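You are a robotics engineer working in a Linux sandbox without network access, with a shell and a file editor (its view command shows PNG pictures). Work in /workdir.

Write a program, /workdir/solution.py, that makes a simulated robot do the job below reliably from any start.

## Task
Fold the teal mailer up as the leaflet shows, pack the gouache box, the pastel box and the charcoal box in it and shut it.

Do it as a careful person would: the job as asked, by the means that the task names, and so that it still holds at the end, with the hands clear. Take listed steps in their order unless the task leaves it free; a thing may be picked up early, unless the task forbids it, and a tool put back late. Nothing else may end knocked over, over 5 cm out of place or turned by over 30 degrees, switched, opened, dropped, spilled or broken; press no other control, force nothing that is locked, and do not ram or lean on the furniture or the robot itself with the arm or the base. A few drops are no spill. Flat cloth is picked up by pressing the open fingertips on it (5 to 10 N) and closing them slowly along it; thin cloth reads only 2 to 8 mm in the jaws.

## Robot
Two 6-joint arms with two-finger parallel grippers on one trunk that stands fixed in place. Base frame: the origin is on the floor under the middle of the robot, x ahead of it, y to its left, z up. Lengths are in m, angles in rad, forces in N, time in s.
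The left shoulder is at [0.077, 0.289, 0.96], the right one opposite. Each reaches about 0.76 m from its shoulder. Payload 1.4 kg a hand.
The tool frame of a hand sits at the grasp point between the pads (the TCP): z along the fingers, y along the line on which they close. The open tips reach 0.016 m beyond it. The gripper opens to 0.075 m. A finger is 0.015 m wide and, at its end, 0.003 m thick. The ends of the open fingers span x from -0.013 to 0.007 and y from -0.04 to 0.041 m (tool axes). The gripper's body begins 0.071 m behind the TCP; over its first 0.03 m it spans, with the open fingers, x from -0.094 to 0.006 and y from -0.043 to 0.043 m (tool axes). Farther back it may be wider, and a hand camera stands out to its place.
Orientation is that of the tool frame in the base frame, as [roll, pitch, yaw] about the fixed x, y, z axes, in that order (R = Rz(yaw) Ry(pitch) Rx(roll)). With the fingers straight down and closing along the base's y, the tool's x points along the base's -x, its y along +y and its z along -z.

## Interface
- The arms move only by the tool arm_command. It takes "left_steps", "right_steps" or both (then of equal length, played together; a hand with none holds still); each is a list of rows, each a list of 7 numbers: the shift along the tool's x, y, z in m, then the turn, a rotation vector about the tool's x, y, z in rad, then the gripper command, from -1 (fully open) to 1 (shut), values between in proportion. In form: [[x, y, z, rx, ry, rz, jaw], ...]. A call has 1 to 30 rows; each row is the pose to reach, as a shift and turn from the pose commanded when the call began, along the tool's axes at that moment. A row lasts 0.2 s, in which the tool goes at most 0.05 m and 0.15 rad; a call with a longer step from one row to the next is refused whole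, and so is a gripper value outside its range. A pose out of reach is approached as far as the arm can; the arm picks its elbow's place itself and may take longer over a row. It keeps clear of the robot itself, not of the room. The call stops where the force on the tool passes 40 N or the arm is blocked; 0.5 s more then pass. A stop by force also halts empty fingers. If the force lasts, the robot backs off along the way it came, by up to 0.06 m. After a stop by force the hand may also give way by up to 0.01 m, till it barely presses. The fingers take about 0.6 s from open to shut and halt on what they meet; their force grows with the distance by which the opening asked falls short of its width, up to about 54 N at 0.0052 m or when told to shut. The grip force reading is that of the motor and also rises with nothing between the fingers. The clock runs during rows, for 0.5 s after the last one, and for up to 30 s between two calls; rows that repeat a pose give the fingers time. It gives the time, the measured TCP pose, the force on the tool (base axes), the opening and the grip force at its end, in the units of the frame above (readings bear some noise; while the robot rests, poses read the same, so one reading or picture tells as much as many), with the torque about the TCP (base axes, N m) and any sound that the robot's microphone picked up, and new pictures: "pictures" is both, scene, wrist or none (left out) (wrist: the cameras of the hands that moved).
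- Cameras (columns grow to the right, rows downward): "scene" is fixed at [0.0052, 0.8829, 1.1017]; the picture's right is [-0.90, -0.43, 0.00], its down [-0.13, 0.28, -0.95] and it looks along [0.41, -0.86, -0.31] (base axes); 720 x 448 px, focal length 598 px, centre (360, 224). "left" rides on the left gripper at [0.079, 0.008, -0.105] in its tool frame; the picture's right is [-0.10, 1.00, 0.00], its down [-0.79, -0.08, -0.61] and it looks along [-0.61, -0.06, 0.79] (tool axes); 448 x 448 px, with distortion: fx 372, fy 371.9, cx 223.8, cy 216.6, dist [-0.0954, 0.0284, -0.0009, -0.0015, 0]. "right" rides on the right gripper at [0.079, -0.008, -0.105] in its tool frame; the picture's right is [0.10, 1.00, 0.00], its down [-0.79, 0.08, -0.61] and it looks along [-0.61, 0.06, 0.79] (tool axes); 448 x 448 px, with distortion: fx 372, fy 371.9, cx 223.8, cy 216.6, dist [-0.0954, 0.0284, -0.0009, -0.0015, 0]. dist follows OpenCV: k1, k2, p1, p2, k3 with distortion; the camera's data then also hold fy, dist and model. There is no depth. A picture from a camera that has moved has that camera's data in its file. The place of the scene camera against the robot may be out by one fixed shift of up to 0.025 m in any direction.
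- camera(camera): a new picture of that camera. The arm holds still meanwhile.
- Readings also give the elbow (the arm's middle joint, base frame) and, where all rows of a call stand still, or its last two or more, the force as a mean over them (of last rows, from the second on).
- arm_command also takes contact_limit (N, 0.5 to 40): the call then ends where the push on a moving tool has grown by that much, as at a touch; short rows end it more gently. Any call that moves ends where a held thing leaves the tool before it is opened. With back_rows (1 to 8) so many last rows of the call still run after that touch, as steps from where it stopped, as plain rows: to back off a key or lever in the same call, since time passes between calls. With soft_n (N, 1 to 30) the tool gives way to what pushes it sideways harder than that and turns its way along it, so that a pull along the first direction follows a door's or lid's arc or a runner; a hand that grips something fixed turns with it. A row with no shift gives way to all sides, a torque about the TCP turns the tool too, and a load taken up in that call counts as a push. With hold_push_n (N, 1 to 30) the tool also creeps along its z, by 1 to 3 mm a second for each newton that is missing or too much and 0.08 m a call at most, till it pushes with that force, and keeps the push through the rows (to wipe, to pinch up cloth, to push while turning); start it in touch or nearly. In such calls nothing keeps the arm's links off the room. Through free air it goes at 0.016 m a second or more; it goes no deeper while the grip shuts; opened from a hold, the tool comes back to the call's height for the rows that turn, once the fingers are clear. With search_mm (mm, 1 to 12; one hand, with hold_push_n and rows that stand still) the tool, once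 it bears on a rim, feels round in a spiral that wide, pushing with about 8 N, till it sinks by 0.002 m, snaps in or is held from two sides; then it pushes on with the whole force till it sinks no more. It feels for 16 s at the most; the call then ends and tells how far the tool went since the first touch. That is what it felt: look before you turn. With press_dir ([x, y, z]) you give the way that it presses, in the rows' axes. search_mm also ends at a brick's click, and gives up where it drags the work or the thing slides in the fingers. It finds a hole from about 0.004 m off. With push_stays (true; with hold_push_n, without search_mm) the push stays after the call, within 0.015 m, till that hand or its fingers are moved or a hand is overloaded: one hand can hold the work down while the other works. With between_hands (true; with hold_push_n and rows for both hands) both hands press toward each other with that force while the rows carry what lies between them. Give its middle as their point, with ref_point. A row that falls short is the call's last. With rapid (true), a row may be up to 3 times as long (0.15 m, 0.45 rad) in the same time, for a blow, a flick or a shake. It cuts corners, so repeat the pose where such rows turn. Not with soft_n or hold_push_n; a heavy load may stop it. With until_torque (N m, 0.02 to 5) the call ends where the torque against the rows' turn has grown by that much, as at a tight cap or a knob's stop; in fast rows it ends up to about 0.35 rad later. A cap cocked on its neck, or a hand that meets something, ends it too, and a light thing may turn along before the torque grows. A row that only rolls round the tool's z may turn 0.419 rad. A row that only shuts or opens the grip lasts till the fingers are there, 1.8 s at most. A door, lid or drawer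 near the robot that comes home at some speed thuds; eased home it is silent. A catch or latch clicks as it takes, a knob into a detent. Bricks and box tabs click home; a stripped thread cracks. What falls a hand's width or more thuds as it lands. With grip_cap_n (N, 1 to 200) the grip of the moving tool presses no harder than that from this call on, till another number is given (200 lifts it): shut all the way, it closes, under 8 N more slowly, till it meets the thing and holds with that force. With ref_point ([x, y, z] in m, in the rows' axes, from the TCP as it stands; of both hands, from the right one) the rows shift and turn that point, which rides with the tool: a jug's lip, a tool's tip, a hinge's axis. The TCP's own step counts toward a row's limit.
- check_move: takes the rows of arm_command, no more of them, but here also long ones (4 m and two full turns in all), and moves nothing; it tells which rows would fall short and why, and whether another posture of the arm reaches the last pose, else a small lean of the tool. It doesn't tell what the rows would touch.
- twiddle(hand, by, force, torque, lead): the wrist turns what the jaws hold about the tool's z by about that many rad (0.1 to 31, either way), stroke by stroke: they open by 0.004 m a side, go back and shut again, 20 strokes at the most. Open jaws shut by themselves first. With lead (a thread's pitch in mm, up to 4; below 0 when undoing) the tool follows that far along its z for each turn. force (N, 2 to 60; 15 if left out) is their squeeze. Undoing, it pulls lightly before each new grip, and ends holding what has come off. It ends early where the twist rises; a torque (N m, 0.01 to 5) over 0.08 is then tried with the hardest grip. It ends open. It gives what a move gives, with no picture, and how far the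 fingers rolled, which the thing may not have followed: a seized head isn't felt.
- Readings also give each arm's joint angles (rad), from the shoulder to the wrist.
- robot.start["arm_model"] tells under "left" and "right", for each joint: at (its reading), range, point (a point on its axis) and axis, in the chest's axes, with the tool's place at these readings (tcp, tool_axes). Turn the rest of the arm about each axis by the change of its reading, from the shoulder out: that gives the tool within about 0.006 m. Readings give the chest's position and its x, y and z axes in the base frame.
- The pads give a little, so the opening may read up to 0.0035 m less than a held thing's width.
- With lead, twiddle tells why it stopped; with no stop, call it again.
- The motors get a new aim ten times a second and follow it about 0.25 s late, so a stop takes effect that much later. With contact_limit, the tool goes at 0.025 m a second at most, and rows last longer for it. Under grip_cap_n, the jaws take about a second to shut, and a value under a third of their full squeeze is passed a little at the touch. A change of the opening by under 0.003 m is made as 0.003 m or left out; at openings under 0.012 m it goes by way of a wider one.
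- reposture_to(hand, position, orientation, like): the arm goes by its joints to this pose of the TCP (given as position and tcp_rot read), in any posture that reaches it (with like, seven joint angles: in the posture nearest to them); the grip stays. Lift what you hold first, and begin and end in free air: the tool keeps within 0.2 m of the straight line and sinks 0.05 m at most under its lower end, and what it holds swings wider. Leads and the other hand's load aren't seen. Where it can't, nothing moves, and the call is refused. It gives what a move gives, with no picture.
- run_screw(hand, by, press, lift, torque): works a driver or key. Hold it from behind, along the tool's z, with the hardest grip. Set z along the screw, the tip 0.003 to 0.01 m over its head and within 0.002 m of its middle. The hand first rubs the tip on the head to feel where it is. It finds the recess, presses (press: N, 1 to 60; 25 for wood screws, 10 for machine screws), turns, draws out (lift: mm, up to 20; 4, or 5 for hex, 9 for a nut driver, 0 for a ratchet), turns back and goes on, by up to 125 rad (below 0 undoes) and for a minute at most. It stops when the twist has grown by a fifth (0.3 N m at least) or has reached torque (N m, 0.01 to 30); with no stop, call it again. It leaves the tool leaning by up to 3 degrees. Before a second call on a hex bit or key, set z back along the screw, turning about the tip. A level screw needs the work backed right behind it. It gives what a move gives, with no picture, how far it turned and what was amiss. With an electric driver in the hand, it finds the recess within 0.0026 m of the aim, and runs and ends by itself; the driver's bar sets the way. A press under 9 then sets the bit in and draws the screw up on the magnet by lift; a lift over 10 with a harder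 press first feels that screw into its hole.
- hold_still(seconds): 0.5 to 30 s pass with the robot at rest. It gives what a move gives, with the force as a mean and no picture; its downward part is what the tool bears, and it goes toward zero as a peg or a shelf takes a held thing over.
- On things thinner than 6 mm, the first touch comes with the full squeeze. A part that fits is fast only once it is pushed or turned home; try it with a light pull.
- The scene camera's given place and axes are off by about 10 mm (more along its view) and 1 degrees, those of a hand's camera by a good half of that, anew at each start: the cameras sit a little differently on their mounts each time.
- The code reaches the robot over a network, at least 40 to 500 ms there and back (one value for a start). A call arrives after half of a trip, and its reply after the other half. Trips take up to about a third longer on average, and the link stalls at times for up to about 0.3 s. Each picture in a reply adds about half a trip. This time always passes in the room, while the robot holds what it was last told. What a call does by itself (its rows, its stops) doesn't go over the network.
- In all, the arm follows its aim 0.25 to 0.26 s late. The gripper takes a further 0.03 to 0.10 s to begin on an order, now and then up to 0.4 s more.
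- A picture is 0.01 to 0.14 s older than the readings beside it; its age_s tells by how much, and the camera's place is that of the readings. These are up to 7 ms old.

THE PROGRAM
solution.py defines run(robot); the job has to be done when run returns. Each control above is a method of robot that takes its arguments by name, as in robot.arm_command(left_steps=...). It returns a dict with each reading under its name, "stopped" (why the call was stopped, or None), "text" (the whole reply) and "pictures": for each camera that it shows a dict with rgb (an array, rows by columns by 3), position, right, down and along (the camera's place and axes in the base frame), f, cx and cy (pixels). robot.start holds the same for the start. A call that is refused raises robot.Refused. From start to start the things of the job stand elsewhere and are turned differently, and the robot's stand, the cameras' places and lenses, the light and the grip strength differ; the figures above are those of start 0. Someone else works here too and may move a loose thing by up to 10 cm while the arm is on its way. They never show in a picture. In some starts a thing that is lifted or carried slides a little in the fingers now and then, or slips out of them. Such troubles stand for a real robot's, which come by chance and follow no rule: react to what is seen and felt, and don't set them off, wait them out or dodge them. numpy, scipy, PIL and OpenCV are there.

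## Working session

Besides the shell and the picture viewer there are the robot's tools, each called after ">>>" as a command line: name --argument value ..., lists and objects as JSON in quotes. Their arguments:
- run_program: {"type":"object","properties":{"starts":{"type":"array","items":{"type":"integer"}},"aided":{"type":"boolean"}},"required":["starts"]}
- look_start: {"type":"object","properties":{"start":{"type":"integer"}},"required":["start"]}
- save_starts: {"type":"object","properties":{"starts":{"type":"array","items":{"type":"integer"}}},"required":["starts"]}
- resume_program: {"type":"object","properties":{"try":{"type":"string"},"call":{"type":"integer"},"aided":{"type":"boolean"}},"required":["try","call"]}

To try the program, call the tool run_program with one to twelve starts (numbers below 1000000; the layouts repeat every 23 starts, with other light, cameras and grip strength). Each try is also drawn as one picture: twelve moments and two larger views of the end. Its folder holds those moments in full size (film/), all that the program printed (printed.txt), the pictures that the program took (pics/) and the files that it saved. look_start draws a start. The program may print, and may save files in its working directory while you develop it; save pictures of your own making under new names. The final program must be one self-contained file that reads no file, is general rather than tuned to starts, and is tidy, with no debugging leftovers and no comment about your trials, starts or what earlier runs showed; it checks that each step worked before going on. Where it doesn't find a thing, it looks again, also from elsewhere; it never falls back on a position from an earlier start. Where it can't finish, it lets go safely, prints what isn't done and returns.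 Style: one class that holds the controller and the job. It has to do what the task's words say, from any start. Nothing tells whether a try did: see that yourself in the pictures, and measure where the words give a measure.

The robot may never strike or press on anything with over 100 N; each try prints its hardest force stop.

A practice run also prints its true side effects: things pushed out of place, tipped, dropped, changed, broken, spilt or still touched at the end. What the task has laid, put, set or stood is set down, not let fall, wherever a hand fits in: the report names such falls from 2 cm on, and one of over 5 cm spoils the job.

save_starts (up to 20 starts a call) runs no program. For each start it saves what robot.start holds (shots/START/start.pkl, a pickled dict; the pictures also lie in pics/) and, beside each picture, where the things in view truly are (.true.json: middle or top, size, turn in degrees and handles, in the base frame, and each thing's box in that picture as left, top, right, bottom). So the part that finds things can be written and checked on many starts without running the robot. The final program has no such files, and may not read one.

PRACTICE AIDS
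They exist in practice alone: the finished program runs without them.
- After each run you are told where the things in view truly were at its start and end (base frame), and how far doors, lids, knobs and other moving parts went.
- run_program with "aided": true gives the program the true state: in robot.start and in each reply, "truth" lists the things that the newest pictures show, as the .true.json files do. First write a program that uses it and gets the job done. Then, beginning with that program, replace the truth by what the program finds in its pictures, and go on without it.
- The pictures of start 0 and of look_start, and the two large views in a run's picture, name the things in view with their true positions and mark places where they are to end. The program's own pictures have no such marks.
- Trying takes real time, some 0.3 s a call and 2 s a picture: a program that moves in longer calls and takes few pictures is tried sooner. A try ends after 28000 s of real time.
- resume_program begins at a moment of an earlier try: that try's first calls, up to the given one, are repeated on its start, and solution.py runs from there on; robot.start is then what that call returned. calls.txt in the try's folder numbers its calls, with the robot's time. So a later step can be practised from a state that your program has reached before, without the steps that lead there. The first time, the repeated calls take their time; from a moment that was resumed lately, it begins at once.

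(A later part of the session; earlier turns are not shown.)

```bash
cd /workdir && ls -la . src dev tools && cat mk && wc -l src/* dev/ctl.py
```

```text
.:
total 88
drwxr-xr-x 12 agent agent  4096 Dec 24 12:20 .
drwxr-xr-x 22 root  root   4096 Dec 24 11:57 ..
drwxr-xr-x  2 agent agent  4096 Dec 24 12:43 __pycache__
drwxr-xr-x  2 agent agent  4096 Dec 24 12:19 ck
drwxr-xr-x  2 agent agent  4096 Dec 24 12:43 dev
-rwxr-xr-x  1 agent agent   558 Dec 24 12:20 mk
drwxr-xr-x  2 agent agent  4096 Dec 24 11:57 pics
drwxr-xr-x 19 agent agent  4096 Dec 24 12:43 runs
drwxr-xr-x 25 agent agent  4096 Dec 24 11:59 shots
-rw-r--r--  1 agent agent 31411 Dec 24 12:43 solution.py
drwxr-xr-x  2 agent agent  4096 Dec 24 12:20 src
drwxr-xr-x  3 agent agent  4096 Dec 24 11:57 start0
drwxr-xr-x  2 agent agent  4096 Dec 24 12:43 tools
drwxr-xr-x  2 agent agent  4096 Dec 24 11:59 view

dev:
total 88
drwxr-xr-x  2 agent agent 4096 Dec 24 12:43 .
drwxr-xr-x 12 agent agent 4096 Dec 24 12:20 ..
-rw-r--r--  1 agent agent 1695 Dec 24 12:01 base0.py
-rw-r--r--  1 agent agent 4267 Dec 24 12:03 base1.py
-rw-r--r--  1 agent agent 9622 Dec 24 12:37 ctl.py
-rw-r--r--  1 agent agent 1435 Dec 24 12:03 e1.py
-rw-r--r--  1 agent agent 1127 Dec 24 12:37 e10.py
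-rw-r--r--  1 agent agent 1523 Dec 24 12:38 e11.py
-rw-r--r--  1 agent agent 1152 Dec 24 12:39 e12.py
-rw-r--r--  1 agent agent 1200 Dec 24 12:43 e13.py
-rw-r--r--  1 agent agent  641 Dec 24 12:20 e2.py
-rw-r--r--  1 agent agent  904 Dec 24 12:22 e3.py
-rw-r--r--  1 agent agent 1126 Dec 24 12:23 e4.py
-rw-r--r--  1 agent agent 1083 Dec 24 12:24 e5.py
-rw-r--r--  1 agent agent 1178 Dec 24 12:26 e6.py
-rw-r--r--  1 agent agent 1084 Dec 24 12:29 e7.py
-rw-r--r--  1 agent agent 1201 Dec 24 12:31 e8.py
-rw-r--r--  1 agent agent 1362 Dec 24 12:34 e9.py
-rw-r--r--  1 agent agent 2586 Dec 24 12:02 kin.py

src:
total 36
drwxr-xr-x  2 agent agent 4096 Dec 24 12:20 .
drwxr-xr-x 12 agent agent 4096 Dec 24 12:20 ..
-rw-r--r--  1 agent agent 1060 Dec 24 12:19 00_head.py
-rw-r--r--  1 agent agent 3390 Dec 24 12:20 10_arm.py
-rw-r--r--  1 agent agent 3869 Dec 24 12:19 20_card.py
-rw-r--r--  1 agent agent 4534 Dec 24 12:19 30_view.py
-rw-r--r--  1 agent agent 7368 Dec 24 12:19 40_belief.py

tools:
total 84
drwxr-xr-x  2 agent agent 4096 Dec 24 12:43 .
drwxr-xr-x 12 agent agent 4096 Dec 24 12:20 ..
-rw-r--r--  1 agent agent 1180 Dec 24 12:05 c1.py
-rw-r--r--  1 agent agent 2593 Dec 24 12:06 c2.py
-rw-r--r--  1 agent agent 3172 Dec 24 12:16 c3.py
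-rw-r--r--  1 agent agent 3207 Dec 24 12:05 flat.py
-rw-r--r--  1 agent agent  940 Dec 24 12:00 geo0.py
-rw-r--r--  1 agent agent 1283 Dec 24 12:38 hand1.py
-rw-r--r--  1 agent agent 1243 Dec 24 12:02 k0.py
-rw-r--r--  1 agent agent 1578 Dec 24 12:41 lay.py
-rw-r--r--  1 agent agent  460 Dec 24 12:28 lg.py
-rw-r--r--  1 agent agent  753 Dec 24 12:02 lib.py
-rw-r--r--  1 agent agent  407 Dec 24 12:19 lib2.py
-rw-r--r--  1 agent agent  820 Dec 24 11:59 mont.py
-rw-r--r--  1 agent agent  970 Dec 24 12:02 r0.py
-rw-r--r--  1 agent agent 1191 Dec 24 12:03 r1.py
-rw-r--r--  1 agent agent 1326 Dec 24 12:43 reach1.py
-rw-r--r--  1 agent agent 1575 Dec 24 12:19 t1.py
-rw-r--r--  1 agent agent  974 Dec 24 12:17 tips.py
-rw-r--r--  1 agent agent 1537 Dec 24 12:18 tips2.py
-rw-r--r--  1 agent agent 1227 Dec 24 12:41 top.py
#!/bin/bash
# ./mk dev/exp.py : builds an experiment solution.py
cd /workdir
{ cat src/[0-4]*.py; echo "import pickle, traceback, sys; np.set_printoptions(precision=3, suppress=True, linewidth=200)"; cat dev/ctl.py "$@"; cat <<'F'

class _U(pickle.Unpickler):
    def find_class(self, m, n): return globals()[n] if n in ('Belief','View') else super().find_class(m, n)
def run(robot):
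    c = Ctl(robot)
    try: exp(c)
    except Exception: c.say(traceback.format_exc()[-900:]); print('EXC')
    c.save()
F
} > solution.py; python3 -m py_compile solution.py
   50 src/00_head.py
   70 src/10_arm.py
   77 src/20_card.py
   82 src/30_view.py
  147 src/40_belief.py
  186 dev/ctl.py
  612 total
```

```bash
cd /workdir && cat src/00_head.py src/10_arm.py src/20_card.py
```

```text
"""Folds the teal mailer, packs the three boxes in it and shuts it.

Lengths are in metres and angles in radians, unless a name or a comment says otherwise.
"""
import math

import cv2
import numpy as np
from scipy.spatial.transform import Rotation

MM, DEG = 0.001, math.pi / 180
TABLE_Z = 0.74
HANDS = ("left", "right")
OTHER = {"left": "right", "right": "left"}
SIDE = {"left": 1.0, "right": -1.0}
UP = np.array([0.0, 0.0, 1.0])


def Rx(a):
    c, s = math.cos(a), math.sin(a)
    return np.array([[1, 0, 0], [0, c, -s], [0, s, c]])


def Ry(a):
    c, s = math.cos(a), math.sin(a)
    return np.array([[c, 0, s], [0, 1, 0], [-s, 0, c]])


def Rz(a):
    c, s = math.cos(a), math.sin(a)
    return np.array([[c, -s, 0], [s, c, 0], [0, 0, 1]])


def turn(vector):
    return cv2.Rodrigues(np.asarray(vector, float))[0]


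def turn_vector(R):
    return Rotation.from_matrix(R).as_rotvec()


def unit(v):
    v = np.asarray(v, float)
    return v / np.linalg.norm(v, axis=-1, keepdims=True)


def wrap(a):
    return (a + math.pi) % (2 * math.pi) - math.pi


# ---------------------------------------------------------------- the arms

DOWN = np.diag([-1.0, 1.0, -1.0])
SHOULDER_Z, BASE_X, BASE_Y, SHOULDER_OUT = 0.96, 0.06, 0.3, 0.02
UPPER, FORE, FORE_UP, WRIST, HAND, CRANK = 0.264, 0.245, 0.06, 0.074, 0.1662, 0.044
Q_LOW = np.array([-2.58, -1.536, -1.536, -3.107, -1.536, -2.059])
Q_HIGH = np.array([2.58, 2.059, 1.483, -0.035, 1.536, 2.059])
OPENING = 0.075
TIP = np.array([0.006, 0.0, 0.0155])  # the end of the shut fingers, in tool axes
LINKS = ((SHOULDER_OUT, 0, 0), (0, 0, UPPER), (FORE, 0, FORE_UP), (0, 0, -WRIST), (0, 0, 0), (-CRANK, 0, -HAND))


def chain(hand, q):
    """Points on the six joint axes, the axes, and the tool's place and axes."""
    p = np.array([BASE_X, SIDE[hand] * BASE_Y, SHOULDER_Z])
    R = np.eye(3)
    points, axes = [], []
    for about, axis, angle, link in zip((Rz, Ry, Ry, Ry, Rx, Rz), (2, 1, 1, 1, 0, 2), q, LINKS):
        points.append(p)
        axes.append(R[:, axis])
        R = R @ about(angle)
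        p = p + R @ link
    return np.array(points), np.array(axes), p, R @ DOWN


def solve_arm(hand, p, R):
    """Joint angles for a tool pose, and the least room that is left in their ranges."""
    w = p - CRANK * R[:, 0] - HAND * R[:, 2] - (BASE_X, SIDE[hand] * BASE_Y, SHOULDER_Z)
    q0 = math.atan2(w[1], w[0])
    M = Rz(-q0) @ R @ DOWN
    q4 = math.asin(max(-1.0, min(1.0, -M[1, 2])))
    pitch = math.atan2(M[0, 2], M[2, 2])
    q5 = math.atan2(M[1, 0], M[1, 1])
    x = math.hypot(w[0], w[1]) - SHOULDER_OUT + WRIST * math.sin(pitch)
    z = w[2] + WRIST * math.cos(pitch)
    fore, d = math.hypot(FORE, FORE_UP), math.hypot(x, z)
    bend = math.acos(max(-1.0, min(1.0, (d * d - UPPER ** 2 - fore ** 2) / (2 * UPPER * fore))))
    q1 = math.atan2(x, z) - math.atan2(fore * math.sin(bend), UPPER + fore * math.cos(bend))
    q2 = bend - math.atan2(FORE, FORE_UP)
    q = np.array([q0, q1, q2, pitch - q1 - q2, q4, q5])
    return q, min((q - Q_LOW).min(), (Q_HIGH - q).min(), (UPPER + fore - d) * 10)


def cross_matrix(v):
    return np.array([[0, -v[2], v[1]], [v[2], 0, -v[0]], [-v[1], v[0], 0]])


# What makes a hand lie off its reading: joint offsets, sag under gravity, a shift, a lean, a slow
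# warp over the table, and the camera's seat on the hand (turn, shift). Expected values and spreads.
ERROR_MEAN = np.r_[np.zeros(6), [0, 2e-3, 3e-3, 12e-3, 12e-3, 0.1], np.zeros(21)]
ERROR_SPREAD = np.r_[[0.012, 0.02, 0.02, 0.07, 0.012, 0.018], [1e-6, 2e-3, 2e-3, 0.012, 0.012, 0.08],
                     [0.012] * 3, [0.012] * 3, [0.012] * 9, [0.009] * 3, [0.005] * 3]
N_ERROR = len(ERROR_MEAN)


def error_terms(hand, p, R):
    """Matrix from an arm's error terms to the turn and shift of its tool, for a pose as it is read."""
    points, axes, _, _ = chain(hand, solve_arm(hand, p, R)[0])
    centres = np.vstack([points[0], (points[1:5] + points[2:]) / 2, p - R @ (0.04, 0, 0.11)])
    weights = -9.81 * np.array([0, 1.2, 0.9, 0.4, 0.35, 0.7])
    moment = np.cumsum((centres * weights[:, None])[::-1], 0)[::-1] - points * np.cumsum(weights[::-1])[::-1, None]
    torque = axes[:, 0] * moment[:, 1] - axes[:, 1] * moment[:, 0]
    F = np.zeros((6, N_ERROR))
    F[:3, :6], F[3:, :6] = axes.T, np.cross(axes, p - points).T
    F[:, 6:12] = F[:, :6] * torque
    F[3:, 12:15] = F[:3, 15:18] = np.eye(3)
    F[3:, 18:27] = np.kron(np.eye(3), p - (0.38, 0.05, 0.78))
    return F


# ---------------------------------------------------------------- the mailer
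# The mailer's own axes: u along its length, v from the front wall to the lid, z up from the table.
# Its panels are given as they lie in the flat blank, in mm; the right half is mirrored for the left.

CARD = 3 * MM


def blank_panels():
    """Name -> (parent, point on the crease, crease axis, outline, which outline edges are cut)."""
    def whole(half):
        return half + [(-u, v) for u, v in half[::-1]]

    panels = {
        "base": (None, (0, 0), (1, 0), whole([(98.4, -59), (98.4, 59)]), ""),
        "front": ("base", (0, -59), (-1, 0),
                  whole([(3, -114.9), (8, -118), (11, -125.5), (95, -125.5), (95, -59)]), "ccc...ccc."),
        "back": ("base", (0, 59), (1, 0), whole([(95, 59), (95, 126)]), ""),
        "lid": ("back", (0, 126), (1, 0), whole([(87, 126), (87, 241)]), ""),
        "tuck": ("lid", (0, 241), (1, 0),
                 whole([(82, 241), (82, 280), (80.5, 288), (76, 294.5), (69.5, 299), (62, 300.5)]), "c" * 11),
    }
    ear = [(95, 62), (146, 62), (149, 65), (149, 107.5), (123.5, 121.8), (95, 123.8)]
    sides = {
        "outer": ("base", 98.4, [(98.4, -60), (165.4, -60), (165.4, 60), (98.4, 60)], "c.c."),
        "top": ("outer", 165.4, [(165.4, -55.5), (172, -55.5), (172, 55.5), (165.4, 55.5)], "c.c."),
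        "inner": ("top", 172, [(172, -55.5), (236.5, -53.5), (236.5, -43), (236.5, -18), (236.5, 18), (236.5, 43),
                               (236.5, 53.5), (172, 55.5)], "cc.c.cc."),
        "front ear": ("front", 95, [(u, -v) for u, v in ear[::-1]], "ccccc."),
        "back ear": ("back", 95, ear, "ccccc."),
        "wing": ("lid", 87, [(87, 128), (100, 130.5), (110, 135), (120, 143), (130, 155), (144, 176), (144, 213),
                             (87, 233)], "ccccccc."),
    }
    for side, s in (("left", -1), ("right", 1)):
        for name, (parent, u, outline, cut) in sides.items():
            parent = parent if parent in panels else f"{side} {parent}"
            if s < 0:
                outline, cut = [(-a, b) for a, b in outline[::-1]], cut[-2::-1] + cut[-1]
            panels[f"{side} {name}"] = (parent, (s * u, 0), (0, -s), outline, cut)
    return {name: (parent, np.array([*at, 1.5]) * MM, np.array([*axis, 0.0]), np.array(outline) * MM, cut)
            for name, (parent, at, axis, outline, cut) in panels.items()}


PANELS = blank_panels()
CREASES = [name for name in PANELS if name != "base"]
SLOTS = [np.array([(94, 19), (89.3, 19), (89.3, 43), (94, 43)])[::su * sv] * (su * MM, sv * MM)
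         for su in (1, -1) for sv in (1, -1)]


def panel_frames(angles):
    """Where the points of the flat blank go at these crease angles: name -> (R, shift)."""
    frames = {"base": (np.eye(3), np.zeros(3))}
    for name in CREASES:
        parent, at, axis, _, _ = PANELS[name]
        R, t = frames[parent]
        Q = turn(axis * angles.get(name, 0.0))
        frames[name] = (R @ Q, t + R @ (at - Q @ at))
    return frames


def cut_edge_samples(step=4 * MM):
    """Points along the cut edges with their outward normals, and the panel that each belongs to."""
    edges = [(name, outline[i], outline[(i + 1) % len(outline)])
             for name, (_, _, _, outline, cut) in PANELS.items() for i, c in enumerate(cut) if c == "c"]
    edges += [("base", slot[i], slot[(i + 1) % 4]) for slot in SLOTS for i in (1, 3)]
    points, normals, owners = [], [], []
    for name, a, b in edges:
        count, along = max(1, int(np.linalg.norm(b - a) / step)), unit(b - a)
        for k in range(count):
            points.append([*(a + (b - a) * (k + 0.5) / count), CARD / 2])
            normals.append([along[1], -along[0], 0.0])
            owners.append(name)
    return np.array(points), np.array(normals), np.array(owners)


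EDGE_POINTS, EDGE_NORMALS, EDGE_OWNERS = cut_edge_samples()
```

```bash
cd /workdir && cat dev/ctl.py dev/e13.py dev/e12.py
```

```text
def hand_axes(heading, lean=0.0, roll=0.0):
    """Fingers down, the hand's bulk toward `heading`; then tips leaning toward it, and toward its left."""
    return Rz(heading) @ Ry(-lean) @ Rx(roll) @ DOWN


class Ctl:
    def __init__(self, robot):
        self.robot, self.reply = robot, robot.start
        self.belief = Belief()
        self.command = {h: self.read(h) for h in HANDS}
        self.jaw = {h: -1.0 for h in HANDS}
        self.calls = 0
        self.log = []
        self.truth = {}
        self.note(robot.start)
        self.out = open('log.txt', 'w')

    def say(self, *a):
        print(*a, file=self.out, flush=True)

    def note(self, r):
        for t in r.get('truth', []):
            self.truth[t['name'].replace('teal mailer ', '')] = t
        self.fresh = [t['name'].replace('teal mailer ', '') for t in r.get('truth', [])]
        self.log.append((self.calls, dict(r), self.belief.x.copy()))

    def call(self, name, **kw):
        r = getattr(self.robot, name)(**kw)
        self.calls += 1
        if 'left_position' in r or 'right_position' in r:
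            self.reply = {**self.reply, **r}
        self.note(r)
        return r

    def read(self, hand):
        return np.array(self.reply[hand + "_position"]), Rotation.from_euler("xyz", self.reply[hand + "_tcp_rot"]).as_matrix()

    def aim(self, hand):
        p, R = self.belief.true_pose(hand, *self.command[hand])
        return p + R @ TIP, R

    def where(self, hand):
        p, R = self.belief.true_pose(hand, *self.read(hand))
        return p + R @ TIP, R

    def play(self, paths, **options):
        """paths: hand -> rows of (tip, R, jaw), true"""
        count = max(map(len, paths.values()))
        poses = {h: [self.belief.pose_to_read(h, p - R @ TIP, R) + (j,) for p, R, j in rows] for h, rows in paths.items()}
        for h in poses:
            m = [solve_arm(h, p, R)[1] for p, R, _ in poses[h]]
            if min(m) < 0.01:
                raise RuntimeError(f'{h} out of reach row {np.argmin(m)} of {len(m)} {solve_arm(h, *poses[h][int(np.argmin(m))][:2])}')
            poses[h] += poses[h][-1:] * (count - len(poses[h]))
        pictures = options.pop('pictures', 'none')
        k = 0
        while k < count:
            n = min(30, count - k)
            for h in poses:
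                for i in range(n):
                    if np.linalg.norm(turn_vector(self.command[h][1].T @ poses[h][k + i][1])) > 1.6:
                        n = max(i, 1); break
            steps = {}
            for h in poses:
                p0, R0 = self.command[h]
                steps[h + '_steps'] = [[*map(float, R0.T @ (p - p0)), *map(float, turn_vector(R0.T @ R)), float(j)] for p, R, j in poses[h][k:k + n]]
            k += n
            r = self.call('arm_command', **steps, **options, pictures=pictures if k == count else 'none')
            short = [key for key in r if 'reach' in key]
            for h in poses:
                self.command[h], self.jaw[h] = poses[h][k - 1][:2], poses[h][k - 1][2]
            if r['stopped'] or short:
                self.say('STOP', self.calls, r['stopped'], [(key, r[key]) for key in short])
                for h in poses: self.command[h] = self.read(h)
                break
        return r

    def rows(self, hand, keys, speed=0.12, spin=0.55, hold=0):
        p0, R0 = self.aim(hand); j0 = self.jaw[hand]; out = []
        for key in keys:
            p, R, j = (tuple(key) + (None, None))[:3] if isinstance(key, tuple) else (key, None, None)
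            p = p0 if p is None else np.asarray(p, float); R = R0 if R is None else R; j = j0 if j is None else j
            rv = turn_vector(R0.T @ R)
            n = int(max(1, np.ceil(np.linalg.norm(p - p0) / speed / 0.2), np.ceil(np.linalg.norm(rv) / spin / 0.2)))
            out += [(p0 + (p - p0) * k / n, R0 @ turn(rv * k / n), j) for k in range(1, n + 1)]
            p0, R0, j0 = p, R, j
        return out + out[-1:] * hold

    def move(self, hand, *keys, speed=0.12, spin=0.55, hold=0, **options):
        return self.play({hand: self.rows(hand, keys, speed, spin, hold)}, **options)

    def swing_rows(self, hand, p, R, jaw=None):
        p0, R0 = self.aim(hand)
        a, b = solve_arm(hand, *self.command[hand])[0], solve_arm(hand, *self.belief.pose_to_read(hand, p - R @ TIP, R))[0]
        fine = [chain(hand, a + (b - a) * t)[2:] for t in np.linspace(0, 1, 21)]
        n = int(np.ceil(20 * max(max(np.linalg.norm(x[0] - y[0]) / 0.04, np.linalg.norm(turn_vector(x[1].T @ y[1])) / 0.13) for x, y in zip(fine, fine[1:]))) or 1)
        poses = [self.belief.true_pose(hand, *chain(hand, a + (b - a) * k / n)[2:]) for k in range(1, n + 1)]
        return [(p + R @ TIP, R, self.jaw[hand] if jaw is None else jaw) for p, R in poses]

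    def swing(self, hand, p, R, jaw=None, **options):
        return self.play({hand: self.swing_rows(hand, np.asarray(p, float), R, jaw)}, **options)

    def view(self, hand, r=None):
        r = r or self.call('camera', camera=hand)
        return View(hand, r['pictures'][hand], *self.read(hand), self.reply[hand + '_gripper_width'])

    def blind(self, v):
        dark = ((v.teal < .15) & (v.light < .33 * np.percentile(v.light, 95))).astype(np.uint8)
        return cv2.dilate(cv2.morphologyEx(dark, cv2.MORPH_OPEN, np.ones((7, 7))), np.ones((3, 3))).astype(np.float32)

    def reachable(self, hand, p, R):
        return solve_arm(hand, *self.belief.pose_to_read(hand, p - R @ TIP, R))[1]

    def W(self, u, v, z):
        o, A = self.belief.mailer(); return o + A @ (np.array([u, v, z], float) * MM)

    def M(self, p):
        o, A = self.belief.mailer(); return (p - o) @ A / MM

    def A(self, heading, lean=0, roll=0):
        return self.belief.mailer()[1] @ hand_axes(heading * DEG, lean * DEG, roll * DEG)

    def sync(self):
        t = self.truth['teal mailer']
        self.belief.place_mailer(*t['centre'][:2], t['yaw'] * DEG, 0.0005, 0.005)

    def calibrate(self, n=10):
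        self.sync(); c = self.belief.mailer()[0]; rng = np.random.default_rng(1)
        for h in HANDS:
            self.swing(OTHER[h], [0.3, 0.33 * SIDE[OTHER[h]], 0.93], DOWN)
            poses = []
            while len(poses) < n:
                p = c + [rng.uniform(-.16, .08), rng.uniform(-.17, .17), rng.uniform(.04, .17)]
                R = hand_axes(rng.uniform(-1.7, 1.7), rng.uniform(-.4, .5), rng.uniform(-.5, .5))
                cp = p + R @ [0.073, 0, -0.12]; al = R @ [-0.61, 0, 0.79]
                if al[2] > -0.55 or cp[0] < 0.24 or cp[2] < 0.88 or p[0] < 0.25: continue
                hit = cp + al * (0.743 - cp[2]) / al[2]
                if np.linalg.norm(hit[:2] - c[:2]) > 0.1 or self.reachable(h, p, R) < 0.12: continue
                poses.append((p, R))
            poses.sort(key=lambda x: solve_arm(h, *x)[0][5])
            views = []
            for p, R in poses:
                v = self.view(h, self.swing(h, p, R, pictures='wrist')); views.append(v)
                x, P, m = self.belief.fit(v, self.blind(v)); self.belief.x, self.belief.P = x, P
            img = np.mean([v.light for v in views], 0)
            for s in (-1, 1):
                tip = TIP + [0, s * 0.039, 0]
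                px = fingertip_pixel(img, v.pixels((v.p + v.R @ tip - v.place) @ v.axes)[0])
                self.belief.see_fingertip(v, tip, px)
            self.say(h, (self.belief.x[ARM[h]] * 1000).round(0))
            self.move(h, self.aim(h)[0] * [1, 1, 0] + [0, 0, .88])
        self.swing('right', [0.3, -0.25, 0.9], DOWN)

    def checkpoint(self, name):
        pickle.dump({k: (v.__dict__ if k == 'belief' else v) for k, v in self.__dict__.items() if k not in ('robot', 'log', 'out')}, open(name + '.ck', 'wb'))
        self.say('checkpoint', name, self.calls); print('checkpoint', name, self.calls)

    def restore(self, path):
        d = pickle.load(open('/workdir/runs/' + path + '.ck', 'rb')); self.belief.__dict__.update(d.pop('belief')); self.__dict__.update(d)

    def show(self, tag, *hands):
        s = f'{tag} #{self.calls} t{self.reply["time"]:.0f}'
        for h in hands:
            s += f' {h[0]} aim{self.M(self.aim(h)[0]).round(1)} is{self.M(self.where(h)[0]).round(1)} F{(np.array(self.reply[h + "_ft_force"]) @ self.belief.mailer()[1]).round(0)} w{self.reply[h + "_gripper_width"] * 1000:.1f}'
        t = self.truth['teal mailer']; o = self.M(np.array(t['centre']))
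        s += f' | box{o.round(0)} {t["yaw"] - self.belief.x[POSE][5] / DEG:.0f} tilt{t["tilt"]} '
        s += ' '.join(''.join(w[0] for w in n.split()) + f'={t["now"]:.0f}' + ('' if n in self.fresh else '?') for n, t in sorted(self.truth.items()) if abs(t.get('now', 0)) > 0.7)
        self.say(s)

    def save(self):
        pickle.dump(self.log, open('log.pkl', 'wb'))

    def key(self, finger, uvz, A, w, jaw=None):
        """pose with the tip of a finger (+1 left of heading, -1 right) at uvz"""
        A = self.A(*A) if len(np.shape(A)) == 1 else A
        return (self.W(*uvz) - finger * A[:, 1] * (w / 2 + 1) * MM, A, 1 - 2 * w / 75 if jaw is None else jaw)

    def tips(self, tag, h):
        p, R = self.where(h); y = R[:, 1] * (self.reply[h + '_gripper_width'] / 2 + MM)
        self.show(f'{tag} L{self.M(p + y).round(1)} R{self.M(p - y).round(1)} w{self.reply[h + "_gripper_width"] * 1000:.1f} F{(np.array(self.reply[h + "_ft_force"]) @ self.belief.mailer()[1]).round(0)}')

    def press(self, h, u, v, A, depth=20, jaw=-1):
        A = self.A(*A)
        self.swing(h, self.W(u, v, 60), A, jaw=jaw)
        self.move(h, self.W(u, v, 12))
        self.move(h, self.W(u, v, -depth), speed=0.03, hold=1); self.show('hold', h)
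def exp(c):
    c.restore('006_start1/cal')
    h = 'left'; name = 'front wall'
    c.sync()
    K = lambda z, tilt, w, jaw=None, v=-54: c.key(1, (-60, v, z), (0, 2, -tilt), w, jaw)
    c.swing(h, *K(40, -2.8, 75))
    c.move(h, K(10, -2.8, 75), hold=1)
    c.move(h, K(-26, -2.8, 75), speed=0.03, hold=1); c.tips('press', h)
    c.move(h, K(-26, -1.5, 70, 1), hold=2, grip_cap_n=6); c.tips('grip', h)
    for a in (6, 12, 20, 33):
        c.move(h, K(-26, a, 70, 1), spin=0.3); c.tips(f'a{a} g{c.reply[h + "_grasp_force"]}', h)
    c.move(h, K(-26, 33, 75), grip_cap_n=200); c.tips('open', h)
    c.checkpoint('a')
    for k in range(3):
        w = min(75, 66.5 * math.cos(c.truth[name]['now'] * DEG) + 14)
        c.move(h, K(-26, 0, w)); c.tips('back', h)
        c.move(h, K(-26, 0, w - 9, 1), hold=2, grip_cap_n=8); c.tips(f'grip g{c.reply[h + "_grasp_force"]}', h)
        for a in (15, 30):
            w = c.reply[h + '_gripper_width'] * 1000
            c.move(h, K(-26, a, w, 1), spin=0.3); c.tips(f'a{a} g{c.reply[h + "_grasp_force"]}', h)
        c.move(h, K(-26, 30, min(75, w + 25)), grip_cap_n=200); c.tips('open', h)
        if c.truth[name]['now'] > 75: break
    c.checkpoint('b')
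def exp(c):
    c.restore('006_start1/cal')
    h = 'left'
    for name, ui, v, span in (('left front ear', -86, -85, 63), ('left inner wall', -163, 0, 74)):
        for top in (12, 25, 40):
            c.sync()
            w = min(75, span + 8)
            K = lambda z, roll, w, jaw=None, du=0: c.key(-1, (ui + du, v, z), (90, 2, roll), w, jaw)
            du = -3 if w < span + 6 else 0
            c.swing(h, *K(40, -2.8, w, du=du))
            c.move(h, K(10, -2.8, w, du=du), hold=1)
            c.move(h, K(-22, -2.8, w, du=du), speed=0.03, hold=1); c.tips('press', h)
            c.move(h, K(-22, -2.8, span + 1), hold=2); c.tips('near', h)
            c.move(h, K(-22, -1.5, span, 1), hold=1, grip_cap_n=4); c.tips('grip', h)
            for a in (top / 2, top):
                c.move(h, K(-22, a, span, 1), spin=0.3); c.tips(f'a{a}', h)
            c.move(h, K(-22, top, span, -1), grip_cap_n=200); c.tips('open', h)
            c.move(h, K(50, top, span, -1)); c.tips('up', h)
            if abs(c.truth[name]['now']) > 3: break
    c.call('hold_still', seconds=20); c.call('camera', camera='left'); c.tips('wait', h)
    c.checkpoint('a')
```

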